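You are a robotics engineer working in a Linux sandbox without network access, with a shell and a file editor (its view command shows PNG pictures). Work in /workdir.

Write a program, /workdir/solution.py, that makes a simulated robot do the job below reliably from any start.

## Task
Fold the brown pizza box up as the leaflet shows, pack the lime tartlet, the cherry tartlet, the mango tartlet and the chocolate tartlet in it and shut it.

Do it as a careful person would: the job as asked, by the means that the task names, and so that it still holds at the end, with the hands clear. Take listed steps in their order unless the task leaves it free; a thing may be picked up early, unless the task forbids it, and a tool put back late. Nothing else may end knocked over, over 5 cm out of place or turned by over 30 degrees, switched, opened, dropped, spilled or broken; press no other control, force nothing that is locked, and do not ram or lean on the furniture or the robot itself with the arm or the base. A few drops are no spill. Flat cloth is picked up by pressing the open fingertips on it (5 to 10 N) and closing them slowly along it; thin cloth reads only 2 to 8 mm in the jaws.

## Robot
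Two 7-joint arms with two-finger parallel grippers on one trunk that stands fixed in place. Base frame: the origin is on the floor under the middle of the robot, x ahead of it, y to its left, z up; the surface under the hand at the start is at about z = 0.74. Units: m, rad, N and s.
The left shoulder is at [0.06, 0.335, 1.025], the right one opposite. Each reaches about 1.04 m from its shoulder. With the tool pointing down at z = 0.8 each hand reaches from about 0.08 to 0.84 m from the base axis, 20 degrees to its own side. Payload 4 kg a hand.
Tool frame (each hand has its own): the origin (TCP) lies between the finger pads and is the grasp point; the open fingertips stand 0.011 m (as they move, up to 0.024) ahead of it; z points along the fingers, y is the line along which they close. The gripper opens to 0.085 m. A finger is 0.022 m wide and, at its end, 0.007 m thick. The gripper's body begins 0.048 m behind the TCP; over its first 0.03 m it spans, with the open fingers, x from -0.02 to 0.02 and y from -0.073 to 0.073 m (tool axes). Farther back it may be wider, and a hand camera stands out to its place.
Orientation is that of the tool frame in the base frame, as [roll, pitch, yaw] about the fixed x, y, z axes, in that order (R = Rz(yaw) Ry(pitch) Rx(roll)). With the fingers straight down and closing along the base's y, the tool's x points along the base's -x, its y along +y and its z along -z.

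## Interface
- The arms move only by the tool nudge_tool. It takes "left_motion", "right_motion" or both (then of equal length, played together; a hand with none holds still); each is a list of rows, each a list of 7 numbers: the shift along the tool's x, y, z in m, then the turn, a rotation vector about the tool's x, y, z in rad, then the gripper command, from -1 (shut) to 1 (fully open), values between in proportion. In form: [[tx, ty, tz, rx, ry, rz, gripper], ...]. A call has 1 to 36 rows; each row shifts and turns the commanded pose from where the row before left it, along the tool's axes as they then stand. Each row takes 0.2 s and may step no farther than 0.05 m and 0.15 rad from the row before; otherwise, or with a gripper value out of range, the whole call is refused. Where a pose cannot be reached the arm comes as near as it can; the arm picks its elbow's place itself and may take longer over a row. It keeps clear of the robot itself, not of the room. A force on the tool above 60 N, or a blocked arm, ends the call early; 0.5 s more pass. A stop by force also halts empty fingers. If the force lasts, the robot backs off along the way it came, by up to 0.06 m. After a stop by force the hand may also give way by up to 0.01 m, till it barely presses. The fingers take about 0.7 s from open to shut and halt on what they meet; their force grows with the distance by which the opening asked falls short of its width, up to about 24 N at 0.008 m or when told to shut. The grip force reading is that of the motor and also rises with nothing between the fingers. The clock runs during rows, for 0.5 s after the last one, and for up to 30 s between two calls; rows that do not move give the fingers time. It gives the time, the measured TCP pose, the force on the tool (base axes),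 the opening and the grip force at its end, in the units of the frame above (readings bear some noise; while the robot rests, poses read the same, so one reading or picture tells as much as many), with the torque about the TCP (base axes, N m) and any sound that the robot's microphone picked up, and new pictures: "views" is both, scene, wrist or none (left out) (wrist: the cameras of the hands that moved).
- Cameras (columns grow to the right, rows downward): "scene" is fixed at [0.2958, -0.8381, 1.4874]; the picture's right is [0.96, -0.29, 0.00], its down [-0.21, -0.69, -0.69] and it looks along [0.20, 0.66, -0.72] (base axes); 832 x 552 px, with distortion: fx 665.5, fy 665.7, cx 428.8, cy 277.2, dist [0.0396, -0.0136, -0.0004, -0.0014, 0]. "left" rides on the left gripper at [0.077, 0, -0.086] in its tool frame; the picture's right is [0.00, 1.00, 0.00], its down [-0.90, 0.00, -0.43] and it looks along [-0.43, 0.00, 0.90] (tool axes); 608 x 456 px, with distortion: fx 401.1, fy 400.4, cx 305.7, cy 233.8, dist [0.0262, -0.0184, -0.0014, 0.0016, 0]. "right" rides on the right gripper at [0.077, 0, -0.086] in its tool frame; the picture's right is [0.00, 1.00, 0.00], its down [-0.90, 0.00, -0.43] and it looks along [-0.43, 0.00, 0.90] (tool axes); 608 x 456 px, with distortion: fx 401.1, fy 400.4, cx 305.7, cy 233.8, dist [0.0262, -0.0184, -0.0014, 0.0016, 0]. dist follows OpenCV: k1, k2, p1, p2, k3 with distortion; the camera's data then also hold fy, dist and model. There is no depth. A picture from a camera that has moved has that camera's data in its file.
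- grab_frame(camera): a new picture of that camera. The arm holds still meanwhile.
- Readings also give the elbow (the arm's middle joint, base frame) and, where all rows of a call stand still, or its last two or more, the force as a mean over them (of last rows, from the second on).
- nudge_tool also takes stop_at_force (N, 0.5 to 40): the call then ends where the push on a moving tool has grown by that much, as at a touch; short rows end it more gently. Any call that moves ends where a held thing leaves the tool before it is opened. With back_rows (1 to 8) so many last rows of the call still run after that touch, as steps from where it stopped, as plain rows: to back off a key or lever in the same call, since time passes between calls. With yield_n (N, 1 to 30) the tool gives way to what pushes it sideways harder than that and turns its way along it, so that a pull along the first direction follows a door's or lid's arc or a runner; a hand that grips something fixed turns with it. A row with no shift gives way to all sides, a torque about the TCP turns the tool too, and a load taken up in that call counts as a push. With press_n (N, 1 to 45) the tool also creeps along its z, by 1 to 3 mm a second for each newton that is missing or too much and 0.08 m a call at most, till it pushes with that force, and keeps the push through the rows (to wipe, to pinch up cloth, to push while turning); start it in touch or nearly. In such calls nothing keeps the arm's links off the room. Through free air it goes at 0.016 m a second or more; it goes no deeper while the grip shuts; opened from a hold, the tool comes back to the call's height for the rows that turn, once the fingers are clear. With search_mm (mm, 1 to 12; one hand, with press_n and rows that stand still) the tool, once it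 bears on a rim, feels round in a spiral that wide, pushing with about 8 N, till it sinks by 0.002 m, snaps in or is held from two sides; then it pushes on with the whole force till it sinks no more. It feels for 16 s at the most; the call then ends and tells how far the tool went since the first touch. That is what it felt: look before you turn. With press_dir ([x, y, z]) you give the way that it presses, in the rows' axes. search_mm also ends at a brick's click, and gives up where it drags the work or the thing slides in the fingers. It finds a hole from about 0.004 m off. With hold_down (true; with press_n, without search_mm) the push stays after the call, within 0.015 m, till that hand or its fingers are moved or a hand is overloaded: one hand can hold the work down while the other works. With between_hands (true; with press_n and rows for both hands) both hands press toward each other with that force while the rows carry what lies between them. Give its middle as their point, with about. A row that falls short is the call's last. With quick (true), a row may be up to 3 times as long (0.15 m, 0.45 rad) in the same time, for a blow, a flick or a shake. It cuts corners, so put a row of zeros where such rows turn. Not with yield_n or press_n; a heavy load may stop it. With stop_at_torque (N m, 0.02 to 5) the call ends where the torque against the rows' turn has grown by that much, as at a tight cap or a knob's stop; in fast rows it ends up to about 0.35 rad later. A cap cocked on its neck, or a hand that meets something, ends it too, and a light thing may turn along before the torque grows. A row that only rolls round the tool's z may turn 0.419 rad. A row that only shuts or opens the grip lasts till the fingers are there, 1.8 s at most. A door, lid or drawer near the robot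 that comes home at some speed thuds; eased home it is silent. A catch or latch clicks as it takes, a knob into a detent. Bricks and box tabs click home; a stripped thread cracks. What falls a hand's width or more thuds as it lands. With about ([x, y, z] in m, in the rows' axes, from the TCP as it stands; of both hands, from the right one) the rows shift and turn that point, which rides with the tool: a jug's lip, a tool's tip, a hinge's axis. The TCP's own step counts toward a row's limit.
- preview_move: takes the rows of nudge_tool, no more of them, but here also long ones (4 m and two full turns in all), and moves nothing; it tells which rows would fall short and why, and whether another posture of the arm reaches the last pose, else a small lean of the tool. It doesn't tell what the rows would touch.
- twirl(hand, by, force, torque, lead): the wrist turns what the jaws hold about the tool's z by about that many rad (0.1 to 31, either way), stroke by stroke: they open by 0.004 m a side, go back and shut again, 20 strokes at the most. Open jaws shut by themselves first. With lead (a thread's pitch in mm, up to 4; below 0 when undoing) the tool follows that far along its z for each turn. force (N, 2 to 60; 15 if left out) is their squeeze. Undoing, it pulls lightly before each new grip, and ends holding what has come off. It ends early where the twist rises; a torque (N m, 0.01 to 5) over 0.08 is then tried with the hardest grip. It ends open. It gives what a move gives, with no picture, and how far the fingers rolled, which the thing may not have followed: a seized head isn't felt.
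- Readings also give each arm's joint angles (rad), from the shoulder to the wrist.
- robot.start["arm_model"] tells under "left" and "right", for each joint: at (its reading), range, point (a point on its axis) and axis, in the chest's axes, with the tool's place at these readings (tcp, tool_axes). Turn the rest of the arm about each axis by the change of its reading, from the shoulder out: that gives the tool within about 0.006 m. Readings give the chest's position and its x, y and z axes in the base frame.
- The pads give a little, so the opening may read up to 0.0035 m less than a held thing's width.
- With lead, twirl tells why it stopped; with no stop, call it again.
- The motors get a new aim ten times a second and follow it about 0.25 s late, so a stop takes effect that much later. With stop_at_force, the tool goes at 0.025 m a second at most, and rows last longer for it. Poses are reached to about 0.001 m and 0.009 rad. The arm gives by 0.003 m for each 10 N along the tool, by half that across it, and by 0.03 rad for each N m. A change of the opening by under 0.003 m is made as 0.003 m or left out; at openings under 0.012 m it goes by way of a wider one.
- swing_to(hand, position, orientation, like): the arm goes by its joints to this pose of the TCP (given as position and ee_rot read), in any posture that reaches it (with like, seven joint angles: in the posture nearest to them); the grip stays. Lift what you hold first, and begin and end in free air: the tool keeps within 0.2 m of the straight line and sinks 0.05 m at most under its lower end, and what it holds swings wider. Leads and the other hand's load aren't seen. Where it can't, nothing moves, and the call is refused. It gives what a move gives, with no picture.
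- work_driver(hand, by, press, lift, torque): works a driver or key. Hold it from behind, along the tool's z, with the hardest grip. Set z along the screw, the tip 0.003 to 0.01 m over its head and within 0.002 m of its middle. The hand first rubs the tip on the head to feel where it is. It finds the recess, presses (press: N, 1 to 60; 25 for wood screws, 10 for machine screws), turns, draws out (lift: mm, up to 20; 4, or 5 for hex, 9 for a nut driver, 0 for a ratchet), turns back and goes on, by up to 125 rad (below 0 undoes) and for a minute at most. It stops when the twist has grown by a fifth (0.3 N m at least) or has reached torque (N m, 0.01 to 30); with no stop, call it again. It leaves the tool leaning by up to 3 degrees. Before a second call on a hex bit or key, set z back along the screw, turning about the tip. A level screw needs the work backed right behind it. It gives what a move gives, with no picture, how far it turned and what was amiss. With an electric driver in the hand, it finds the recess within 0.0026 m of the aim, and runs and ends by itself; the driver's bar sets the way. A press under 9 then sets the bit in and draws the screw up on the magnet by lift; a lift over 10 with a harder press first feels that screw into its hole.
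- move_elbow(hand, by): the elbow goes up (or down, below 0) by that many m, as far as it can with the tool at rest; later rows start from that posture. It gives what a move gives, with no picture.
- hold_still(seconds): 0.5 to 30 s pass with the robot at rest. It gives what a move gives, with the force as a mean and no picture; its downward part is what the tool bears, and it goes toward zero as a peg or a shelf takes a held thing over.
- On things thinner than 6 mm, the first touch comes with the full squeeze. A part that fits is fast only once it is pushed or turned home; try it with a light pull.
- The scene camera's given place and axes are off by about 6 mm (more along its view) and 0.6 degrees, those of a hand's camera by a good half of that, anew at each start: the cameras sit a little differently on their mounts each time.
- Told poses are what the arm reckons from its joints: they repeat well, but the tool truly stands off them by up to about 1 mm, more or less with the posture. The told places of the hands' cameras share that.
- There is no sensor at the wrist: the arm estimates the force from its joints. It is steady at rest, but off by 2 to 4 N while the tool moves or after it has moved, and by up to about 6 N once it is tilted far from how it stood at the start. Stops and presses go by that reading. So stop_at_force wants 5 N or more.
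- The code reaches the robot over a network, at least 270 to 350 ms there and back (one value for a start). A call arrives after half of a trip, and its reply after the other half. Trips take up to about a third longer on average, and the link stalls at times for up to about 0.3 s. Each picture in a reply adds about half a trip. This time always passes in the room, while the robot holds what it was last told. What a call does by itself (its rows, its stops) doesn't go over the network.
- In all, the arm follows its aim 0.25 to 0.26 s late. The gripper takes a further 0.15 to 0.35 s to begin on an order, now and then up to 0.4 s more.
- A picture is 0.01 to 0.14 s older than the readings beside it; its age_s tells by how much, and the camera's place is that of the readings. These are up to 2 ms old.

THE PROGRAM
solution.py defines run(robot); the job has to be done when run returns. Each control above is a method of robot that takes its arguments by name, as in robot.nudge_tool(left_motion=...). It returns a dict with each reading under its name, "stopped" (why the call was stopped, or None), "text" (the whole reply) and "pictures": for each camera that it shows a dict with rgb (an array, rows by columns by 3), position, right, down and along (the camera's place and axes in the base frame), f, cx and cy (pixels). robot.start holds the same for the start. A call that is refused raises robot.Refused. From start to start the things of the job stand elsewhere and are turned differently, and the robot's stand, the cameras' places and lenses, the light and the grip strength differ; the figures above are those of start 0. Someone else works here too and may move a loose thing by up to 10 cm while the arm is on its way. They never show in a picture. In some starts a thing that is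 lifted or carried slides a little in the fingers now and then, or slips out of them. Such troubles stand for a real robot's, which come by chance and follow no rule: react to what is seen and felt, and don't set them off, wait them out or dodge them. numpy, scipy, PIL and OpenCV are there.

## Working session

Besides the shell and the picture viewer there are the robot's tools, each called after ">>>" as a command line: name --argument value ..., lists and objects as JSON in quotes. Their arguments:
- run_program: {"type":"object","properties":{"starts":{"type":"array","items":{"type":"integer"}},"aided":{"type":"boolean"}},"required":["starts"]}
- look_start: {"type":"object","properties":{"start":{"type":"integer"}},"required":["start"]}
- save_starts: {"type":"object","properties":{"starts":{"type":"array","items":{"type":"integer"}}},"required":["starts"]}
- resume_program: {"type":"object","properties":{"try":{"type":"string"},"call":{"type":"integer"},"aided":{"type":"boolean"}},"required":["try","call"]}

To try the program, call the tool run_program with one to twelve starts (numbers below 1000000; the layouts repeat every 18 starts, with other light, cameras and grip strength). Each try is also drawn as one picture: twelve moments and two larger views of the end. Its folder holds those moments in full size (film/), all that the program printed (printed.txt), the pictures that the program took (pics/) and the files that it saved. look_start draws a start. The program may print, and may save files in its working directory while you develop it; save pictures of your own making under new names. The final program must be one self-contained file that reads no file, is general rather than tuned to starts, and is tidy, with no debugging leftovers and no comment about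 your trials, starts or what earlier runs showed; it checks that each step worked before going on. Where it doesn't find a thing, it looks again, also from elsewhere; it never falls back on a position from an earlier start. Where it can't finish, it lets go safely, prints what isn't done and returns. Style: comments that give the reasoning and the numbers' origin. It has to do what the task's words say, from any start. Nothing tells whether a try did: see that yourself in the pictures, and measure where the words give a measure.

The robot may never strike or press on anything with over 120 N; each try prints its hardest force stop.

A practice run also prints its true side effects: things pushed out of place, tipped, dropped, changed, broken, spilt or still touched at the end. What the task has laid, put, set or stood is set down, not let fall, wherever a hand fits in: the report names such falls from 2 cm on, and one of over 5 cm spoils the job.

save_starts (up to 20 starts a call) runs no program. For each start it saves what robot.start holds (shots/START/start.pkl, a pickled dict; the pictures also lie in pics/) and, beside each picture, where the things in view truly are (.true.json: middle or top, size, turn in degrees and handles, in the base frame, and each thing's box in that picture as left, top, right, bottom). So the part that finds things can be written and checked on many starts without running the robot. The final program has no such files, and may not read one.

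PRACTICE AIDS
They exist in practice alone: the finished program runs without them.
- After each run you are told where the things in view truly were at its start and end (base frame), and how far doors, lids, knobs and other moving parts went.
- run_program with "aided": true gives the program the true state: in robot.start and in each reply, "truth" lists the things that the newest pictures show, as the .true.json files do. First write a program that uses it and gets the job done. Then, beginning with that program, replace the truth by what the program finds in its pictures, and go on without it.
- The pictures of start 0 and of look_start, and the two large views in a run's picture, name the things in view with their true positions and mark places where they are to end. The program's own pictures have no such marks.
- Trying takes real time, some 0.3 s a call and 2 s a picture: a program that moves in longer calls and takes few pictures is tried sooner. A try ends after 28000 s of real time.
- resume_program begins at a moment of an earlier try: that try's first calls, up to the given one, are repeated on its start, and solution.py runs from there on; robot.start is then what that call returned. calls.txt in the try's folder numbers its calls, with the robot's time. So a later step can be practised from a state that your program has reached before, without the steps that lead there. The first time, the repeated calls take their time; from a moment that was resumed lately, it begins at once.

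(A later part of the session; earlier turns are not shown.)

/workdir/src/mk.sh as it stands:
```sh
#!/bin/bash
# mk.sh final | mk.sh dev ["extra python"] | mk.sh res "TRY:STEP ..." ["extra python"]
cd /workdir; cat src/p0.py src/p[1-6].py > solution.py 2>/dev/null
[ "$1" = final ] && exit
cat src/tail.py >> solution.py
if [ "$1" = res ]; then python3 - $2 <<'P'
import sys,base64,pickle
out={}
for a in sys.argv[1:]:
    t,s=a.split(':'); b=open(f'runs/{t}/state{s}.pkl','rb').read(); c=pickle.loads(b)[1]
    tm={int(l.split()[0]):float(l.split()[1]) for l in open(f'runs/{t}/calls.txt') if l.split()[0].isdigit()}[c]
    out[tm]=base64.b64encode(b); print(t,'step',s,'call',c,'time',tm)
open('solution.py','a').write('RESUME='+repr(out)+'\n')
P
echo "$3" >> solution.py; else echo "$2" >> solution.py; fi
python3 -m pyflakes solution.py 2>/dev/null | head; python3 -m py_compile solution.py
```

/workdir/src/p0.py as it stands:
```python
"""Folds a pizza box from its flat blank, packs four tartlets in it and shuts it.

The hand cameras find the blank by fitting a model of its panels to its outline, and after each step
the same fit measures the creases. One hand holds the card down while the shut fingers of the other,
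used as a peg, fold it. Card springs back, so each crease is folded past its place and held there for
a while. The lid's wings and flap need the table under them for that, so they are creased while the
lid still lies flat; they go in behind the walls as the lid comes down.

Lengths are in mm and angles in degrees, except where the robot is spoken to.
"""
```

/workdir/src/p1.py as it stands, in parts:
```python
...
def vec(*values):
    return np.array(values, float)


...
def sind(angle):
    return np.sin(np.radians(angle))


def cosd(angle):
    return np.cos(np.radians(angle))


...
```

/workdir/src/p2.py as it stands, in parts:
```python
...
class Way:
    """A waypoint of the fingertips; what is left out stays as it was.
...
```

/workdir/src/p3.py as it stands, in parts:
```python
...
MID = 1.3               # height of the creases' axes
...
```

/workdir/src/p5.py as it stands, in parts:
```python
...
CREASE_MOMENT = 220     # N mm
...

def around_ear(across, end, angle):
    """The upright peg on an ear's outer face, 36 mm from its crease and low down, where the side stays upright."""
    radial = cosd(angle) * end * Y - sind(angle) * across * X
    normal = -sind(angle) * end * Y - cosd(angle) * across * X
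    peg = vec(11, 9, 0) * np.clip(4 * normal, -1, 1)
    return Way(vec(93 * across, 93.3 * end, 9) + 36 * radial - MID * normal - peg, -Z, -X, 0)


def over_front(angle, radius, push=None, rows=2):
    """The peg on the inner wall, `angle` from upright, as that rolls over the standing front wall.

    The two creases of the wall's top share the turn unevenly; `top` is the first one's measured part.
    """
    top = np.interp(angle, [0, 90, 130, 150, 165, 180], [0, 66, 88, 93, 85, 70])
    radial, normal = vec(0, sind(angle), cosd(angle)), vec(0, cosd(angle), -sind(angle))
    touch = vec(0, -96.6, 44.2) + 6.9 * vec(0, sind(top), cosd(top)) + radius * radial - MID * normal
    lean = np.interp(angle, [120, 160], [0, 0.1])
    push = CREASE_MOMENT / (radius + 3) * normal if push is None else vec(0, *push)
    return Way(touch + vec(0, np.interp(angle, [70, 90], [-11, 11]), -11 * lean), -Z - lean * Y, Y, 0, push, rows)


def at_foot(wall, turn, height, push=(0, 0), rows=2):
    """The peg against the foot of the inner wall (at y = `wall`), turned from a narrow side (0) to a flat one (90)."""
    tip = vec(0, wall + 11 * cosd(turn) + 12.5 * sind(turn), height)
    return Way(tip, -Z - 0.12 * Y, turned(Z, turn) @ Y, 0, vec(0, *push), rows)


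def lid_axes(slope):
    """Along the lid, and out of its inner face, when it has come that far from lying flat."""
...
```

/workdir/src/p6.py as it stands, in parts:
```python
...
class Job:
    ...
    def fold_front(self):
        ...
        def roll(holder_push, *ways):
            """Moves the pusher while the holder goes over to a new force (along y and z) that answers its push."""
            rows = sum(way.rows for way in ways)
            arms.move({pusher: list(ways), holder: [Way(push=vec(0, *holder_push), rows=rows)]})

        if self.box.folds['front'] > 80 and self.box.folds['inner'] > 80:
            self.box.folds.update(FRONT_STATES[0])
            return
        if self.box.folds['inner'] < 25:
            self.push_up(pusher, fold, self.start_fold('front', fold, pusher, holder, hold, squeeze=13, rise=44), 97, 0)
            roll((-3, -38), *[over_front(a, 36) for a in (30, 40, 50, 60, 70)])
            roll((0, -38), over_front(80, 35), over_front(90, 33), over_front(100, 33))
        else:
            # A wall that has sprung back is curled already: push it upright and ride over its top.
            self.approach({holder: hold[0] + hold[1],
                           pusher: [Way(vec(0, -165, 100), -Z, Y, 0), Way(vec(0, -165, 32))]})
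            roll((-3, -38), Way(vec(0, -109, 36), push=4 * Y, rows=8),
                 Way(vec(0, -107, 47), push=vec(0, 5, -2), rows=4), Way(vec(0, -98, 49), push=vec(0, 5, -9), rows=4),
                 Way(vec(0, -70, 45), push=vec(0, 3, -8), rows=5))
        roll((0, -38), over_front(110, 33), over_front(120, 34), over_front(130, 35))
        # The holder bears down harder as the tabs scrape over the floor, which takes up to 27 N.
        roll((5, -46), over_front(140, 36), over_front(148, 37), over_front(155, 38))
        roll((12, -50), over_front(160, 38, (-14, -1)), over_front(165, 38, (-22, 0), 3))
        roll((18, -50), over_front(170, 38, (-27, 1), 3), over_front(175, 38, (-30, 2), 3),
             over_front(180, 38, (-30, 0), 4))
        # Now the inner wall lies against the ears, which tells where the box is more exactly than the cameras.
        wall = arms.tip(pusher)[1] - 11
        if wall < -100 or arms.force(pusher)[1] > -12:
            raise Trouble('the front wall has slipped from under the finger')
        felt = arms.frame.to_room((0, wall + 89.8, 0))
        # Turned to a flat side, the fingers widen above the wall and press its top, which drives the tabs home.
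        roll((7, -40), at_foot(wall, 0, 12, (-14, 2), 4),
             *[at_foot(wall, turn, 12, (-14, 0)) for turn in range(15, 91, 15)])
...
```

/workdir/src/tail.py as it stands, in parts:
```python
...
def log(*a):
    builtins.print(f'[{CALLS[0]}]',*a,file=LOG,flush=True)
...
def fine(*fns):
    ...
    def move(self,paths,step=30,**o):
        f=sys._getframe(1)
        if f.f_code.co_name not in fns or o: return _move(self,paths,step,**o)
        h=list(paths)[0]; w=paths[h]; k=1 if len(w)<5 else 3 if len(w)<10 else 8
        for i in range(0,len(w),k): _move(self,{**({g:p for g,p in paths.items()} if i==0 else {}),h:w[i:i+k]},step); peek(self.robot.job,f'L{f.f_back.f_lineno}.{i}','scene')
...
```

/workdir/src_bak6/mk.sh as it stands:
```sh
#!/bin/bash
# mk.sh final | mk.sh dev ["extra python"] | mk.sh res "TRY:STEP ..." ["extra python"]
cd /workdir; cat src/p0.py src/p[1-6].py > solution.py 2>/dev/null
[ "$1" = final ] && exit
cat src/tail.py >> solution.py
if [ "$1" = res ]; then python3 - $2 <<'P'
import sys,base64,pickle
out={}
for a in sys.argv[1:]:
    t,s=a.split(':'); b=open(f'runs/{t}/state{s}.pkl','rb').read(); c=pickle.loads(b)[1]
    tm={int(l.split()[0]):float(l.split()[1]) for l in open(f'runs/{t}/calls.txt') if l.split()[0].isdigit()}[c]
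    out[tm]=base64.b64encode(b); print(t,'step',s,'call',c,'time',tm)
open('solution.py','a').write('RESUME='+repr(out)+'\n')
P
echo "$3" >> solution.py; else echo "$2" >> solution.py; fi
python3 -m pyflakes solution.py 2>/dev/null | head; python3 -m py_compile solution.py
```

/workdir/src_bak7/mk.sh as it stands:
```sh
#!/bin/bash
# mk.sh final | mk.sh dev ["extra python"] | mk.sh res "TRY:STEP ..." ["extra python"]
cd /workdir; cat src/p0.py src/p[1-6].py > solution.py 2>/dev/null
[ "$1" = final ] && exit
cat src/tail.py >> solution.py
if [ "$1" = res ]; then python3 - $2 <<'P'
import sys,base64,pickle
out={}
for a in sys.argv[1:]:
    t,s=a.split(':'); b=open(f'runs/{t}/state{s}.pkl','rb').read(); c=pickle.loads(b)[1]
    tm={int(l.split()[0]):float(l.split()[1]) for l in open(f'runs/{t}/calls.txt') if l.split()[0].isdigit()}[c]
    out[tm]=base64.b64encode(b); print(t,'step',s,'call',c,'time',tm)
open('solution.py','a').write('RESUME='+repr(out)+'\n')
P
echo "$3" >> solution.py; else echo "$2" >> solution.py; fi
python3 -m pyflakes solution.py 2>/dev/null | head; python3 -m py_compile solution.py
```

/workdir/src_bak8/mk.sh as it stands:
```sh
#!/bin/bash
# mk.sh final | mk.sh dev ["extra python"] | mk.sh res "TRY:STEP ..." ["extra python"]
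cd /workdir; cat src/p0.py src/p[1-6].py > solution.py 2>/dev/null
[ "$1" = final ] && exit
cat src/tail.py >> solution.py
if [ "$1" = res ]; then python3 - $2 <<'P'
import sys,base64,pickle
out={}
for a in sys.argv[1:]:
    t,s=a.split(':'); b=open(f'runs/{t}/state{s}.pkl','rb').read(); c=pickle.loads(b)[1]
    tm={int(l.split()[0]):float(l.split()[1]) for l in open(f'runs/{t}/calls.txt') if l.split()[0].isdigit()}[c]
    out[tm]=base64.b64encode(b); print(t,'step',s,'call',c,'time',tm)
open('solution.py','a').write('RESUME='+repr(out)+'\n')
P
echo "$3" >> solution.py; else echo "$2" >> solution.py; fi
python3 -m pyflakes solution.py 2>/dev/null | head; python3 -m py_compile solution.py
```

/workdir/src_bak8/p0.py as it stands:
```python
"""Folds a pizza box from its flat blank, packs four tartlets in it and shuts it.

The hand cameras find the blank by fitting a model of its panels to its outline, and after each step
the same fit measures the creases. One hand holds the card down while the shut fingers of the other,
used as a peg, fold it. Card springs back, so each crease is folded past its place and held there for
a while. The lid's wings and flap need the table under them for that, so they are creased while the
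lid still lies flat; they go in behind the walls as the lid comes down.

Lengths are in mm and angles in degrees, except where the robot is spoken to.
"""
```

>>> resume_program --try "075_start32" --call 67 --aided true

```text
start 32: the program ran to its end; ended at 368 s after 69 calls; force stops 0; side effects: none; picture: runs/077_start32/film.png
truly, at the start (base frame, m): brown pizza box middle [0.636, -0.062, 0.741], turned 31.0 degrees; lime tartlet middle [0.49, 0.384, 0.755], turned -75.0 degrees; brown pizza box inside top [0.635, -0.06, 0.743], turned 31.0 degrees; cherry tartlet middle [0.669, -0.346, 0.755], turned 83.0 degrees; mango tartlet middle [0.739, 0.329, 0.755], turned 162.0 degrees; chocolate tartlet middle [0.815, -0.337, 0.755], turned 76.0 degrees; brown pizza box left side middle [0.538, -0.119, 0.741], turned to 0.0 degrees (shut 90.0, open 0.0); brown pizza box left front ear middle [0.599, -0.223, 0.741], turned to 0.0 degrees (shut 90.0, open 0.0); brown pizza box right lid wing middle [0.606, 0.193, 0.741], turned to 0.0 degrees (shut 90.0, open 0.0); brown pizza box lid flap middle [0.463, 0.231, 0.741], turned to 0.0 degrees (shut 90.0, open 0.0); brown pizza box lid middle [0.518, 0.137, 0.741], turned to 0.0 degrees (shut 90.0, open 0.0); brown pizza box left back ear middle [0.478, -0.018, 0.741], turned to 0.0 degrees (shut 90.0, open 0.0); brown pizza box front wall middle [0.696, -0.164, 0.741], turned to -0.0 degrees (shut 90.0, open 0.0); brown pizza box wall top middle [0.708, -0.185, 0.741], turned to 0.0 degrees (shut 90.0, open 0.0); brown pizza box inner wall middle [0.721, -0.206, 0.741], turned to 0.0 degrees (shut 90.0, open 0.0); brown pizza box right back ear middle [0.673, 0.097, 0.741], turned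 to 0.0 degrees (shut 90.0, open 0.0)
truly, at the end (base frame, m): brown pizza box middle [0.528, -0.058, 0.741], turned -1.0 degrees; lime tartlet middle [0.49, 0.384, 0.755], turned -75.0 degrees; brown pizza box inside top [0.529, -0.057, 0.743], turned -1.0 degrees; cherry tartlet middle [0.669, -0.346, 0.755], turned 83.0 degrees; mango tartlet middle [0.739, 0.329, 0.755], turned 162.0 degrees; chocolate tartlet middle [0.815, -0.337, 0.755], turned 76.0 degrees; brown pizza box wall top middle [0.526, -0.152, 0.785], turned to 85.9 degrees (shut 90.0, open 0.0); brown pizza box inner wall middle [0.526, -0.148, 0.764], turned to 93.2 degrees (shut 90.0, open 0.0); brown pizza box front wall middle [0.526, -0.155, 0.763], turned to 89.3 degrees (shut 90.0, open 0.0); brown pizza box left side middle [0.437, -0.056, 0.763], turned to 88.9 degrees (shut 90.0, open 0.0); brown pizza box lid middle [0.534, 0.173, 0.742], turned to -0.5 degrees (shut 90.0, open 0.0); brown pizza box right side middle [0.62, -0.061, 0.763], turned to 88.9 degrees (shut 90.0, open 0.0); brown pizza box lid flap middle [0.537, 0.281, 0.742], turned to 0.0 degrees (shut 90.0, open 0.0); brown pizza box right lid wing middle [0.638, 0.173, 0.742], turned to 0.1 degrees (shut 90.0, open 0.0); brown pizza box left lid wing middle [0.431, 0.178, 0.742], turned to 0.1 degrees (shut 90.0, open 0.0); brown pizza box left back ear middle [0.463, 0.039, 0.763], turned to 84.7 degrees (shut 90.0, open 0.0)
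truly, parts that move: brown pizza box left side turns from 90 (shut) to 0 (open) degrees: 0 at the start, 0 to 146 on the way, 88.9 at the end; brown pizza box left front ear turns from 90 (shut) to 0 (open) degrees: 0 at the start, -27.9 to 147 on the way, 89.5 at the end; brown pizza box right lid wing turns from 90 (shut) to 0 (open) degrees: 0 at the start, 0 to 0.1 on the way, 0.1 at the end; brown pizza box lid flap turns from 90 (shut) to 0 (open) degrees: 0 at the start, 0 to 0 on the way, 0 at the end; brown pizza box lid turns from 90 (shut) to 0 (open) degrees: 0 at the start, -0.5 to 0.1 on the way, -0.5 at the end; brown pizza box left back ear turns from 90 (shut) to 0 (open) degrees: 0 at the start, -27.9 to 146.5 on the way, 84.7 at the end; brown pizza box front wall turns from 90 (shut) to 0 (open) degrees: -0 at the start, -0.1 to 92.4 on the way, 89.3 at the end; brown pizza box wall top turns from 90 (shut) to 0 (open) degrees: 0 at the start, 0 to 86.8 on the way, 85.9 at the end
[136] finished
```

```bash
cd /workdir; awk '/push_up/{f=1} f' runs/077_start32/log.txt | sed 's/[a-z_]*<[a-z_<>]*:[0-9]* l\[[^]]*\] F\[[^]]*\]//' | paste - - | sed 's/  */ /g; s/[lr]be=[0-9.-]* //g' | cut -c1-200
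```

```text
[77] 292s r[ -0.9 -195. 18.2] F[ 0.2 6.5 -1.2]	[78] PEEK L1197.0 fw=11.6 iw=5.0 lfe=85.2 ls=85.0 rfe=73.6 rs=84.2 wt=5.8 [2.1 0.7]
[79] 295s r[ -0.9 -178. 49.3] F[-0.5 5.2 -1.7]	[80] PEEK L1197.8 fw=28.9 iw=10.2 lfe=85.2 ls=85.0 rfe=73.8 rs=83.8 wt=11.6 [2.1 0.7]
[81] 298s r[ -0.4 -116.7 83.3] F[0.4 1.7 0.7]	[82] PEEK L1197.16 fw=79.0 iw=6.2 lfe=87.9 ls=84.7 rfe=86.8 rs=79.2 wt=7.2 [2.1 0.7]
[83] 300s r[ -0.4 -98. 83.2] F[-1.1 2.2 -1.6]	[84] PEEK L1197.24 fw=90.7 iw=7.6 lfe=91.8 ls=84.6 rfe=91.4 rs=79.2 wt=9.2 [2.1 0.7]
[85] 303s r[ -0.4 -76.1 72.4] F[-1.1 3.5 -3.2]	[86] PEEK L1198.0 fw=92.3 iw=12.6 lfe=115.6 ls=83.9 rfe=101.2 rs=79.0 wt=36.1 [2.1 0.7]
[87] 305s r[ -0.6 -68.6 61.1] F[-1.4 1.9 -5.5]	[88] PEEK L1198.3 fw=92.4 iw=12.7 lfe=115.6 ls=83.8 rfe=103.9 rs=80.6 wt=55.1 [2.1 0.7]
[89] 308s r[ 0.2 -56.2 54.4] F[-1.4 1.7 -6.2]	[90] PEEK L1199.0 fw=92.2 iw=24.5 lfe=112.4 ls=83.8 rfe=104.8 rs=81.9 wt=56.2 [2.1 0.7]
[91] 309s r[ -0.1 -48.5 48.7] F[-0.6 1.8 -8.4]	[92] PEEK L1199.1 fw=92.0 iw=32.5 lfe=110.4 ls=83.8 rfe=105.3 rs=82.9 wt=56.5 [2.1 0.7]
[93] 311s r[ 0. -48.2 45.9] F[ -0.3 1.8 -14.7]	[94] PEEK L1199.2 fw=91.9 iw=39.3 lfe=108.9 ls=84.0 rfe=104.9 rs=83.6 wt=54.9 [2.1 0.7]
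[95] 314s r[ 0.1 -49.7 41.8] F[ 0.7 1.1 -17.7]	[96] PEEK L1207.0 fw=91.4 iw=54.4 lfe=106.9 ls=85.4 rfe=102.8 rs=84.4 wt=48.9 [2.1 0.7]
[97] 315s r[ -0.7 -49.8 27.5] F[-0.7 -0.9 -3.4]	[98] PEEK L1207.1 fw=90.4 iw=62.8 lfe=92.3 ls=86.9 rfe=94.0 rs=85.9 wt=62.4 [2.1 0.7]
[99] 317s r[ -0.6 -52.8 21.7] F[-0.5 -0.8 -4. ]	[100] PEEK L1207.2 fw=90.1 iw=66.5 lfe=92.2 ls=87.2 rfe=93.1 rs=86.8 wt=68.0 [2.1 0.7]
[101] 320s r[ -0.5 -56.7 16.3] F[-0.4 -1.9 -3.7]	[102] PEEK L1209.0 fw=87.2 iw=66.8 lfe=89.3 ls=87.7 rfe=89.3 rs=87.7 wt=77.1 [2.1 0.7]
[103] 321s r[ -0.1 -59.6 12.2] F[-0.8 -3.1 -4.2]	[104] PEEK L1209.1 fw=87.6 iw=72.5 lfe=89.3 ls=87.9 rfe=89.3 rs=87.9 wt=78.6 [2.1 0.7]
[105] 323s r[ -0.5 -63.6 8.4] F[-1. -4.2 -2.8]	[106] PEEK L1209.2 fw=88.0 iw=78.2 lfe=89.4 ls=88.1 rfe=89.4 rs=88.1 wt=79.7 [2.1 0.7]
[107] 325s r[ -0.9 -69.6 6.4] F[-0.6 -9. -1. ]	[108] PEEK L1210.0 fw=88.5 iw=88.2 lfe=89.5 ls=88.2 rfe=89.5 rs=88.2 wt=78.9 [2.1 0.7]
[109] 327s r[ -0.6 -77. 7.1] F[ -0.3 -13.2 -2.3]	[110] PEEK L1210.1 fw=89.7 iw=107.6 lfe=89.6 ls=88.2 rfe=89.6 rs=88.2 wt=69.9 [2.1 0.7]
[111] 331s r[ -0.7 -79. 6.8] F[ 0.1 -18.6 -0.6]	[112] PEEK L1211.0 fw=89.9 iw=109.7 lfe=89.6 ls=88.2 rfe=89.6 rs=88.2 wt=70.5 [2.1 0.7]
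[113] 332s r[ -0.7 -79.1 6.9] F[ -0. -26.2 0.5]	[114] PEEK L1211.1 fw=89.9 iw=109.6 lfe=89.6 ls=88.2 rfe=89.6 rs=88.2 wt=70.5 [2.1 0.7]
[115] 335s r[ -0.7 -79.3 7. ] F[ -1.3 -31.1 0.2]	[116] PEEK L1211.2 fw=89.9 iw=109.6 lfe=89.5 ls=88.2 rfe=89.5 rs=88.2 wt=70.5 [2.1 0.7]
[117] 339s r[ -3.2 -79.1 8.4] F[ 3.4 -10.2 2.8]	[118] PEEK L1219.0 fw=89.9 iw=109.7 lfe=89.6 ls=88.2 rfe=89.6 rs=88.2 wt=70.4 [ 2.1 -0.3]
[119] 342s r[ -4.2 -78.1 10.3] F[ 5.9 -12.1 -2.6]	[120] PEEK L1219.3 fw=89.9 iw=109.7 lfe=89.6 ls=88.2 rfe=89.6 rs=88.2 wt=70.4 [ 3.1 -0.3]
[121] 344s r[ -4.5 -80. 10.3] F[ 6.4 -14.8 0.1]	[122] PEEK L1219.6 fw=89.9 iw=109.6 lfe=89.6 ls=88.2 rfe=89.6 rs=88.2 wt=70.4 [ 4.1 -1.3]
[123] 348s r[ -1.3 -80.2 4.7] F[ 1.5 -11.8 -11.2]	[124] PEEK L1221.0 fw=89.7 iw=105.5 lfe=89.5 ls=88.4 rfe=89.5 rs=88.4 wt=74.8 [ 4.1 -1.3]
[125] 350s r[ -1.5 -80.5 3. ] F[ 0.5 -12.5 -33.2] heard: click, click	[126] PEEK L1221.1 fw=89.4 iw=94.9 lfe=89.5 ls=88.8 rfe=89.5 rs=88.8 wt=85.7 [ 4.1 -1.3]
[127] 352s r[ -1.5 -80.5 2.8] F[ 0.3 -12.5 -33.1]	[128] PEEK L1221.2 fw=89.4 iw=93.8 lfe=89.5 ls=88.9 rfe=89.5 rs=88.9 wt=86.8 [ 4.1 -1.3]
[129] 355s r[ 0.3 -76.7 7.6] F[-0.6 -1.5 -0.7]	[130] PEEK L1222.0 fw=89.3 iw=93.1 lfe=89.5 ls=88.9 rfe=89.5 rs=88.9 wt=85.9 [ 4.1 -1.3]
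[131] 357s r[ -0.3 -62.8 11.6] F[-0.3 -1.4 0.7]	[132] PEEK L1222.1 fw=89.3 iw=93.1 lfe=89.5 ls=88.9 rfe=89.5 rs=88.9 wt=85.9 [ 4.1 -1.3]
[133] 359s r[ 0.2 -52.8 69.7] F[-1.5 -0.4 -0.9]	[134] PEEK L1222.2 fw=89.3 iw=93.2 lfe=89.5 ls=88.9 rfe=89.5 rs=88.9 wt=85.9 [ 4.1 -1.3]
[135] 363s r[ 1.4 -102.2 108.7] F[-0.9 -1.4 0.1]	[136] 367s r[ 523.9 -118. 229.8] F[-0.7 -1.4 -0.6]
[136] refine 0.99 [525.7 -58.6 -1.7] {}	[136] LOOK box[525.7 -58.6 -1.7] err[-2.3 -0.6] yaw-1.0 bias0.0 | fw=89.3 iw=93.2 ls=88.9 rs=88.9 wt=85.9
[136] END 6 367s box[525.7 -58.6 -1.7] err[-2.3 -0.6] yaw-1.0 front=89.5/89.3	[136] finished
```

```bash
cd /workdir; cp -r src src_bak9; python3 - <<'E'
import re
p=open('src/p5.py').read()
old=p[p.index('def around_ear'):p.index('def at_foot')]
new='''def around_ear(across, end, angle):
    """The peg on an ear's outer face, low down and leaning away from it, so that it tips the side least.

    A side that tips in by 2 degrees sets the ear's corner on the floor, where it catches in a slot. So while the
    ear passes the slots, the peg slides toward the crease, and its friction holds the side out.
    """
    radial = cosd(angle) * end * Y - sind(angle) * across * X
    normal = -sind(angle) * end * Y - cosd(angle) * across * X
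    radius = np.interp(angle, [-42, 0, 50, 110, 150], [36, 44, 40, 26, 34])
    peg = MID + np.abs(normal) @ vec(11, 9, 0)
    return Way(vec(93 * across, 93.3 * end, 9) + radius * radial - peg * normal, -Z - 0.12 * end * Y, -X, 0)


def over_front(angle, radius, ahead=11, wall=90, push=None, rows=2):
    """The peg on the inner wall, `angle` from upright, as that rolls over the front wall, which stands at `wall`.

    The peg's middle is `ahead` of the touch. The two creases of the wall's top share the turn unevenly; `top` is
    the first one's measured part.
    """
    top = np.interp(angle, [0, 90, 130, 150, 165, 180], [0, 66, 88, 93, 85, 70])
    up = lambda tilt: vec(0, sind(tilt), cosd(tilt))
    touch = vec(0, -96.6, MID) + 42.9 * up(wall - 90) + 6.9 * up(top) + radius * up(angle) - MID * up(angle + 90)
    lean = np.interp(angle, [120, 160], [0, 0.1])
    push = CREASE_MOMENT / (radius + 3) * up(angle + 90) if push is None else vec(0, *push)
    return Way(touch + vec(0, ahead, -11 * lean), -Z - lean * Y, Y, 0, push, rows)


'''
p=p.replace(old,new); open('src/p5.py','w').write(p)
p=open('src/p6.py').read()
p=p.replace('''            roll((-3, -38), *[over_front(a, 36) for a in (30, 40, 50, 60, 70)])
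            roll((0, -38), over_front(80, 35), over_front(90, 33), over_front(100, 33))
''','''            roll((-3, -38), over_front(25, 36, -11), over_front(35, 37, -11), over_front(46, 41, -11, 92),
                 over_front(48, 41.6, 3, 92, (2, -3), 5))
            roll((0, -38), over_front(48, 41.6, 3, 86, (-1, -6), 4), Way(rows=2),
                 *[over_front(a, 41.6, 3, 86, (-1, -6)) for a in (58, 68, 78, 88)], over_front(100, 33, 11, 88))
''')
p=p.replace('over_front(160, 38, (-14, -1)), over_front(165, 38, (-22, 0), 3))','over_front(160, 38, push=(-14, -1)), over_front(165, 38, push=(-22, 0), rows=3))')
p=p.replace('''over_front(170, 38, (-27, 1), 3), over_front(175, 38, (-30, 2), 3),
             over_front(180, 38, (-30, 0), 4))''','''over_front(170, 38, push=(-27, 1), rows=3), over_front(175, 38, push=(-30, 2), rows=3),
             over_front(180, 38, push=(-30, 0), rows=4))''')
open('src/p6.py','w').write(p)
t=open('src/tail.py').read()
t=t.replace("k=1 if len(w)<5 else 3 if len(w)<10 else 8","k=1 if len(w)<8 else 3 if len(w)<10 else 8")
open('src/tail.py','w').write(t)
E
grep -h "heard" runs/07[125]_*/log.txt | sed 's/^\[[0-9]*\] [0-9]*s \([a-z_]*\).*heard/\1 heard/' | sort | uniq -c; grep -n -B3 -A3 "END 6" runs/075_start46/log.txt | cut -c1-150
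src/mk.sh res "075_start32:6" "STOP=7; TRIES=1; fine('roll')"
```

```text
     17 fold_front heard: click, click
132-[99] 352s shoot<shoot_box:725 l[536.  211.2 230.2] F[0.2 0.2 1.5] r[ 523.  -114.4  230.4] F[ 1.7 -2.  -0.7]
133-[99]   refine 0.76 [526.3 -38.4  -1.6] {'front': np.float64(88.7)}
134-[99]   LOOK box[526.3 -38.4  -1.6] front=88.7/None bias0.0 | 
135:[99] END 6 352s box[526.3 -38.4  -1.6] front=89.5/None
136-[99] STEP 7 crease the near wing
137-[100] 358s approach<start_fold:1039 l[ 40.9 359.3 120.5] F[0.4 1.  2.5] r[-141.1  128.   120. ] F[ 0.2 -0.7  0. ]
138-[101] 360s approach<start_fold:1040 l[ 39.5 243.6  12.2] F[-1.9  0.6  1.2] r[-139.6  244.     7.8] F[ 0.3 -0.4 -0.2]
075_start32 step 6 call 67 time 261.7
```

>>> resume_program --try "075_start32" --call 67 --aided true

```text
start 32: the program ran to its end; ended at 380 s after 82 calls; force stops 0; side effects: none; picture: runs/078_start32/film.png
truly, at the start (base frame, m): brown pizza box middle [0.636, -0.062, 0.741], turned 31.0 degrees; lime tartlet middle [0.49, 0.384, 0.755], turned -75.0 degrees; brown pizza box inside top [0.635, -0.06, 0.743], turned 31.0 degrees; cherry tartlet middle [0.669, -0.346, 0.755], turned 83.0 degrees; mango tartlet middle [0.739, 0.329, 0.755], turned 162.0 degrees; chocolate tartlet middle [0.815, -0.337, 0.755], turned 76.0 degrees; brown pizza box left side middle [0.538, -0.119, 0.741], turned to 0.0 degrees (shut 90.0, open 0.0); brown pizza box left front ear middle [0.599, -0.223, 0.741], turned to 0.0 degrees (shut 90.0, open 0.0); brown pizza box right lid wing middle [0.606, 0.193, 0.741], turned to 0.0 degrees (shut 90.0, open 0.0); brown pizza box lid flap middle [0.463, 0.231, 0.741], turned to 0.0 degrees (shut 90.0, open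 0.0); brown pizza box lid middle [0.518, 0.137, 0.741], turned to 0.0 degrees (shut 90.0, open 0.0); brown pizza box left back ear middle [0.478, -0.018, 0.741], turned to 0.0 degrees (shut 90.0, open 0.0); brown pizza box front wall middle [0.696, -0.164, 0.741], turned to -0.0 degrees (shut 90.0, open 0.0); brown pizza box wall top middle [0.708, -0.185, 0.741], turned to 0.0 degrees (shut 90.0, open 0.0); brown pizza box inner wall middle [0.721, -0.206, 0.741], turned to 0.0 degrees (shut 90.0, open 0.0); brown pizza box right back ear middle [0.673, 0.097, 0.741], turned to 0.0 degrees (shut 90.0, open 0.0)
truly, at the end (base frame, m): brown pizza box middle [0.528, -0.059, 0.741], turned -2.0 degrees; lime tartlet middle [0.49, 0.384, 0.755], turned -75.0 degrees; brown pizza box inside top [0.528, -0.057, 0.743], turned -2.0 degrees; cherry tartlet middle [0.669, -0.346, 0.755], turned 83.0 degrees; mango tartlet middle [0.739, 0.329, 0.755], turned 162.0 degrees; chocolate tartlet middle [0.815, -0.337, 0.755], turned 76.0 degrees; brown pizza box wall top middle [0.525, -0.152, 0.785], turned to 89.5 degrees (shut 90.0, open 0.0); brown pizza box inner wall middle [0.525, -0.148, 0.763], turned to 89.5 degrees (shut 90.0, open 0.0); brown pizza box front wall middle [0.525, -0.155, 0.763], turned to 89.3 degrees (shut 90.0, open 0.0); brown pizza box lid middle [0.534, 0.173, 0.742], turned to -0.6 degrees (shut 90.0, open 0.0); brown pizza box left side middle [0.436, -0.056, 0.763], turned to 89.1 degrees (shut 90.0, open 0.0); brown pizza box right side middle [0.619, -0.061, 0.763], turned to 89.1 degrees (shut 90.0, open 0.0); brown pizza box lid flap middle [0.538, 0.281, 0.742], turned to 0.0 degrees (shut 90.0, open 0.0); brown pizza box right lid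 wing middle [0.638, 0.172, 0.742], turned to 0.1 degrees (shut 90.0, open 0.0); brown pizza box left lid wing middle [0.431, 0.179, 0.742], turned to 0.1 degrees (shut 90.0, open 0.0); brown pizza box left back ear middle [0.463, 0.039, 0.763], turned to 84.7 degrees (shut 90.0, open 0.0)
truly, parts that move: brown pizza box left side turns from 90 (shut) to 0 (open) degrees: 0 at the start, 0 to 89.3 on the way, 89.1 at the end; brown pizza box left front ear turns from 90 (shut) to 0 (open) degrees: 0 at the start, 0 to 119.2 on the way, 89.5 at the end; brown pizza box right lid wing turns from 90 (shut) to 0 (open) degrees: 0 at the start, 0 to 0.1 on the way, 0.1 at the end; brown pizza box lid flap turns from 90 (shut) to 0 (open) degrees: 0 at the start, 0 to 0 on the way, 0 at the end; brown pizza box lid turns from 90 (shut) to 0 (open) degrees: 0 at the start, -0.6 to 0.1 on the way, -0.6 at the end; brown pizza box left back ear turns from 90 (shut) to 0 (open) degrees: 0 at the start, 0 to 84.8 on the way, 84.7 at the end; brown pizza box front wall turns from 90 (shut) to 0 (open) degrees: -0 at the start, -0 to 93 on the way, 89.3 at the end; brown pizza box wall top turns from 90 (shut) to 0 (open) degrees: 0 at the start, 0 to 92.4 on the way, 89.5 at the end
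[149] finished
```

```bash
cd /workdir; cat > dev/pk.sh <<'E'
#!/bin/bash
# pk.sh run [from-regex]: compact trace
awk "/${2:-push_up}/{f=1} f" runs/$1/log.txt | sed 's/ [a-z_]*<[a-z_<>]*:[0-9]* l\[[^]]*\] F\[[^]]*\]//; s/  */ /g; s/[lr]be=[0-9.-]* //g' | awk '/PEEK/{sub(/^\[[0-9]*\] PEEK/,""); printf " |%s", $0; next} {printf "\n%s", $0}' | cut -c1-220; echo
E
chmod +x dev/pk.sh; dev/pk.sh $(ls runs | tail -1)
```

```text
[77] 296s r[ -0.2 -97.4 82.9] F[-1.5 2.2 -1.9]
[78] 299s r[ -0.1 -89.6 83.1] F[-0.6 2.7 -1.2] | L1204.0 fw=91.8 iw=11.6 lfe=106.3 ls=83.9 rfe=97.6 rs=79.1 wt=14.2 [2.1 0.7]
[80] 300s r[ 0. -83.3 80.6] F[-1.7 3.4 -1.8] | L1204.1 fw=92.6 iw=12.6 lfe=117.6 ls=83.2 rfe=103.1 rs=79.0 wt=20.8 [2.1 0.7]
[82] 302s r[ -0.7 -73. 78.3] F[ 0. 3.8 -1.6] | L1204.2 fw=93.0 iw=12.8 lfe=119.2 ls=82.4 rfe=105.5 rs=79.0 wt=31.8 [2.1 0.7]
[84] 304s r[ -0.4 -56.8 79.2] F[-0.6 1.8 -3.3] | L1204.3 fw=92.1 iw=11.0 lfe=105.4 ls=82.1 rfe=99.8 rs=78.9 wt=33.0 [2.1 0.7]
[86] 309s r[ -0.2 -61.7 78.4] F[-2.9 -1.1 -6.4] | L1206.0 fw=84.9 iw=12.2 lfe=88.6 ls=82.1 rfe=88.6 rs=78.9 wt=40.2 [2.1 0.7]
[88] 311s r[ -0.2 -61.8 78.2] F[-2.9 -1. -6.2] | L1206.1 fw=84.5 iw=12.2 lfe=88.5 ls=82.1 rfe=88.2 rs=78.9 wt=40.9 [2.1 0.7]
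[90] 312s r[ -0.5 -56.4 72.3] F[-2.4 -0.5 -5.3] | L1206.2 fw=85.2 iw=13.3 lfe=88.7 ls=82.1 rfe=90.4 rs=79.0 wt=48.9 [2.1 0.7]
[92] 314s r[ -0.3 -52.2 66. ] F[-2.1 -0.9 -6.3] | L1206.3 fw=86.0 iw=22.6 lfe=89.7 ls=82.1 rfe=91.4 rs=79.4 wt=49.1 [2.1 0.7]
[94] 316s r[ -0.3 -49.3 58.1] F[-2.7 -2.1 -5.5] | L1206.4 fw=86.1 iw=34.7 lfe=89.8 ls=82.1 rfe=91.4 rs=80.0 wt=48.6 [2.1 0.7]
[96] 317s r[ -0.4 -48. 49.9] F[-1.4 -1.3 -5. ] | L1206.5 fw=85.6 iw=35.9 lfe=91.3 ls=82.3 rfe=91.3 rs=82.3 wt=58.3 [2.1 0.7]
[98] 319s r[ -0.4 -47. 41.3] F[-2. -1.6 -4.8] | L1206.6 fw=87.1 iw=43.3 lfe=92.5 ls=84.3 rfe=92.0 rs=84.2 wt=61.9 [2.1 0.7]
[100] 322s r[ -0.6 -47.9 34.9] F[ 0.2 -1.5 -4.9] | L1215.0 fw=87.5 iw=45.5 lfe=91.7 ls=85.9 rfe=91.7 rs=85.9 wt=69.0 [2.1 0.7]
[102] 323s r[ -0.5 -49.3 28.5] F[ 0.4 -2.5 -5. ] | L1215.1 fw=88.4 iw=45.5 lfe=91.8 ls=87.4 rfe=91.8 rs=87.4 wt=77.3 [2.1 0.7]
[104] 325s r[ -0.3 -53. 21.4] F[-1.6 -2.6 -3.7] | L1215.2 fw=87.6 iw=45.5 lfe=90.0 ls=88.7 rfe=90.0 rs=88.7 wt=87.9 [2.1 0.7]
[106] 328s r[ -0.4 -56. 16.6] F[-2.2 -4. -3.7] | L1217.0 fw=87.4 iw=53.7 lfe=89.4 ls=88.9 rfe=89.4 rs=88.9 wt=88.3 [2.1 0.7]
[108] 329s r[ -0.4 -59.5 12.1] F[-2.2 -4.1 -3.1] | L1217.1 fw=87.8 iw=61.5 lfe=89.4 ls=89.0 rfe=89.4 rs=89.0 wt=88.3 [2.1 0.7]
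[110] 331s r[ -0.6 -63.2 8.3] F[-1.8 -4.3 -2.3] | L1217.2 fw=88.4 iw=64.3 lfe=89.6 ls=89.2 rfe=89.5 rs=89.2 wt=92.4 [2.1 0.7]
[112] 333s r[ -0.5 -65.6 7.4] F[ -0.9 -13.8 -1.2] | L1218.0 fw=88.5 iw=67.5 lfe=89.5 ls=89.3 rfe=89.5 rs=89.3 wt=92.3 [2.1 0.7]
[114] 335s r[ -0.6 -69. 8.6] F[ 0.5 -18.6 -5.4] | L1218.1 fw=88.4 iw=82.0 lfe=89.5 ls=89.3 rfe=89.5 rs=89.3 wt=82.9 [2.1 0.7]
[116] 338s r[ 0. -78.1 9.1] F[ 0.9 -18. -6.9] | L1219.0 fw=89.7 iw=108.2 lfe=89.6 ls=89.2 rfe=89.6 rs=89.2 wt=69.8 [ 2.1 -0.3]
[118] 340s r[ 0. -79.5 8.6] F[ -1.2 -23.8 -4.6] | L1219.1 fw=89.8 iw=105.9 lfe=89.5 ls=89.2 rfe=89.5 rs=89.2 wt=74.4 [ 2.1 -0.3]
[120] 342s r[ 0. -79.6 8.5] F[ -2.3 -27.9 -3.4] | L1219.2 fw=89.7 iw=104.8 lfe=89.5 ls=89.2 rfe=89.5 rs=89.2 wt=75.6 [ 2.1 -0.3]
[122] 347s r[ -0.3 -79.8 10.9] F[ -1.6 -14. 3.4] | L1227.0 fw=89.7 iw=104.5 lfe=89.6 ls=89.2 rfe=89.5 rs=89.2 wt=75.9 [ 1.1 -0.3]
[124] 349s r[ -3.1 -79.8 8.9] F[ 0.7 -9.7 2.4] | L1227.1 fw=89.7 iw=104.4 lfe=89.6 ls=89.2 rfe=89.6 rs=89.2 wt=75.9 [ 2.1 -0.3]
[126] 350s r[ -3.6 -80. 10. ] F[ 2.3 -7.9 2.1] | L1227.2 fw=89.7 iw=104.4 lfe=89.6 ls=89.2 rfe=89.6 rs=89.2 wt=75.9 [ 2.1 -1.3]
[128] 352s r[ -3. -78.8 10.2] F[ 2.7 -9.1 0.5] | L1227.3 fw=89.7 iw=104.4 lfe=89.6 ls=89.1 rfe=89.6 rs=89.1 wt=76.0 [ 2.1 -1.3]
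[130] 354s r[ -3.4 -78.3 10.7] F[ 5. -10. -1.7] | L1227.4 fw=89.7 iw=104.2 lfe=89.6 ls=89.1 rfe=89.6 rs=89.1 wt=76.1 [ 2.1 -1.3]
[132] 356s r[ -3.8 -78.7 10.6] F[ 4. -10.5 -0.5] | L1227.5 fw=89.7 iw=103.9 lfe=89.6 ls=89.1 rfe=89.6 rs=89.1 wt=76.4 [ 2.1 -1.3]
[134] 357s r[ -4.3 -80.4 10.6] F[ 4.7 -12.1 -0.6] | L1227.6 fw=89.7 iw=103.7 lfe=89.6 ls=89.1 rfe=89.6 rs=89.1 wt=76.7 [ 3.1 -1.3]
[136] 362s r[ -1.3 -80.7 4.2] F[ -1.1 -9.7 -10.2] heard: click, click | L1229.0 fw=89.5 iw=100.0 lfe=89.5 ls=89.1 rfe=89.5 rs=89.1 wt=80.5 [ 3.1 -1.3]
[138] 364s r[ -1.3 -80.7 2.8] F[ 0. -11.3 -33.5] | L1229.1 fw=89.4 iw=90.1 lfe=89.5 ls=89.1 rfe=89.5 rs=89.1 wt=90.5 [ 3.1 -1.3]
[140] 366s r[ -1.3 -80.7 2.7] F[ 0.1 -11.2 -33.7] | L1229.2 fw=89.4 iw=90.0 lfe=89.5 ls=89.1 rfe=89.5 rs=89.1 wt=90.6 [ 3.1 -1.3]
[142] 369s r[ -0.1 -78.4 7.8] F[-0.4 -0.1 -0.2] | L1230.0 fw=89.3 iw=89.5 lfe=89.5 ls=89.1 rfe=89.5 rs=89.1 wt=89.6 [ 3.1 -1.3]
[144] 371s r[ -0.2 -64.3 11.2] F[-2.2 -1.7 -1.3] | L1230.1 fw=89.3 iw=89.5 lfe=89.5 ls=89.1 rfe=89.5 rs=89.1 wt=89.6 [ 3.1 -1.3]
[146] 373s r[ -0. -54.1 69.7] F[-0.5 0.3 -1. ] | L1230.2 fw=89.3 iw=89.5 lfe=89.5 ls=89.1 rfe=89.5 rs=89.1 wt=89.6 [ 3.1 -1.3]
[148] 376s r[ 0. -103.8 109.5] F[-1.4 -1. 0.1]
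[149] 380s r[ 523.2 -118.8 228.8] F[-0.9 1.1 0.5]
[149] refine 0.96 [524.6 -58.9 -2. ] {}
[149] LOOK box[524.6 -58.9 -2. ] err[-3.4 0.1] yaw-2.0 bias0.0 | fw=89.3 iw=89.5 ls=89.1 rs=89.1 wt=89.5
[149] END 6 380s box[524.6 -58.9 -2. ] err[-3.4 0.1] yaw-2.0 front=89.5/89.3
[149] finished
```

```bash
cd /workdir; src/mk.sh res "075_start46:4" "
def EXP(job,first):
    arms=job.arms; hold=holding((0,125),0.3*Y,-15*Z)
    job.approach({job.rear: hold[0]+hold[1], job.front:[Way(vec(0,-130,100),-Z,-X,0)]})
    for ac in (-1,1):
        start=around_ear(ac,-1,-42)
        arms.move({job.front:[Way(start.tip+70*Z),start]})
        for aa in ([-30,-20,-10,0],[10,20],[30,40],[50,60],[70,80],[90,100],[110,120],[130,140,146]):
            arms.move({job.front:[around_ear(ac,-1,a) for a in aa]}); peek(job,str(aa))
        arms.wait(3)
        for aa in ([136,126],[116,106]):
            arms.move({job.front:[around_ear(ac,-1,a) for a in aa]}); peek(job,str(aa))
        clear=around_ear(ac,-1,106).tip-27*Y
        arms.move({job.front:[Way(clear,rows=4),Way(clear+70*Z)]}); peek(job,'end')
"
```

```text
075_start46 step 4 call 53 time 186.2
```

>>> resume_program --try "075_start46" --call 53 --aided true

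```text
start 46: the program ran to its end; ended at 248 s after 50 calls; force stops 0; side effects: pie box back is still touched; picture: runs/079_start46/film.png
truly, at the start (base frame, m): brown pizza box middle [0.609, -0.036, 0.741], turned 21.0 degrees; lime tartlet middle [0.637, 0.361, 0.755], turned 104.0 degrees; brown pizza box inside top [0.608, -0.035, 0.743], turned 21.0 degrees; cherry tartlet middle [0.55, -0.292, 0.755], turned -65.0 degrees; mango tartlet middle [0.816, 0.283, 0.755], turned -19.0 degrees; chocolate tartlet middle [0.654, -0.352, 0.755], turned 143.0 degrees; brown pizza box lid middle [0.526, 0.18, 0.741], turned to 0.0 degrees (shut 90.0, open 0.0); brown pizza box lid flap middle [0.488, 0.281, 0.741], turned to 0.0 degrees (shut 90.0, open 0.0); brown pizza box left front ear middle [0.546, -0.189, 0.741], turned to 0.0 degrees (shut 90.0, open 0.0); brown pizza box left lid wing middle [0.428, 0.145, 0.741], turned to 0.0 degrees (shut 90.0, open 0.0); brown pizza box right lid wing middle [0.622, 0.219, 0.741], turned to 0.0 degrees (shut 90.0, open 0.0); brown pizza box inner wall middle [0.669, -0.193, 0.741], turned to 0.0 degrees (shut 90.0, open 0.0); brown pizza box wall top middle [0.66, -0.17, 0.741], turned to 0.0 degrees (shut 90.0, open 0.0); brown pizza box front wall middle [0.651, -0.147, 0.741], turned to -0.0 degrees (shut 90.0, open 0.0); brown pizza box back wall middle [0.567, 0.074, 0.741], turned to -0.0 degrees (shut 90.0, open 0.0); brown pizza box left back ear middle [0.461, 0.033, 0.741], turned to 0.0 degrees (shut 90.0, open 0.0)
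truly, at the end (base frame, m): brown pizza box middle [0.527, -0.074, 0.741], turned 1.0 degrees; lime tartlet middle [0.637, 0.361, 0.755], turned 104.0 degrees; brown pizza box inside top [0.527, -0.073, 0.743], turned 1.0 degrees; cherry tartlet middle [0.548, -0.354, 0.755], turned -64.0 degrees; mango tartlet middle [0.816, 0.283, 0.755], turned -19.0 degrees; chocolate tartlet middle [0.654, -0.352, 0.755], turned 143.0 degrees; brown pizza box back wall middle [0.526, 0.044, 0.741], turned to -0.0 degrees (shut 90.0, open 0.0); brown pizza box right front ear middle [0.596, -0.171, 0.767], turned to 81.2 degrees (shut 90.0, open 0.0); brown pizza box left back ear middle [0.426, 0.042, 0.762], turned to -12.8 degrees (shut 90.0, open 0.0); brown pizza box lid middle [0.525, 0.157, 0.742], turned to 0.2 degrees (shut 90.0, open 0.0); brown pizza box right back ear middle [0.626, 0.044, 0.762], turned to -13.0 degrees (shut 90.0, open 0.0); brown pizza box front wall middle [0.528, -0.193, 0.742], turned to 0.0 degrees (shut 90.0, open 0.0); brown pizza box wall top middle [0.528, -0.218, 0.742], turned to -0.0 degrees (shut 90.0, open 0.0); brown pizza box inner wall middle [0.529, -0.242, 0.742], turned to -0.0 degrees (shut 90.0, open 0.0); brown pizza box left lid wing middle [0.421, 0.159, 0.742], turned to 0.0 degrees (shut 90.0, open 0.0); brown pizza box right lid wing middle [0.629, 0.161, 0.742], turned to 0.0 degrees (shut 90.0, open 0.0)
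truly, parts that move: brown pizza box lid turns from 90 (shut) to 0 (open) degrees: 0 at the start, -0.1 to 0.2 on the way, 0.2 at the end; brown pizza box lid flap turns from 90 (shut) to 0 (open) degrees: 0 at the start, 0 to 0 on the way, -0 at the end; brown pizza box left front ear turns from 90 (shut) to 0 (open) degrees: 0 at the start, -12.8 to 147.9 on the way, 85.3 at the end; brown pizza box left lid wing turns from 90 (shut) to 0 (open) degrees: 0 at the start, 0 to 0 on the way, 0 at the end; brown pizza box right lid wing turns from 90 (shut) to 0 (open) degrees: 0 at the start, 0 to 0 on the way, 0 at the end; brown pizza box inner wall turns from 90 (shut) to 0 (open) degrees: 0 at the start, 0 to 0 on the way, -0 at the end; brown pizza box wall top turns from 90 (shut) to 0 (open) degrees: 0 at the start, 0 to 0 on the way, -0 at the end; brown pizza box front wall turns from 90 (shut) to 0 (open) degrees: -0 at the start, -0 to -0 on the way, 0 at the end
```

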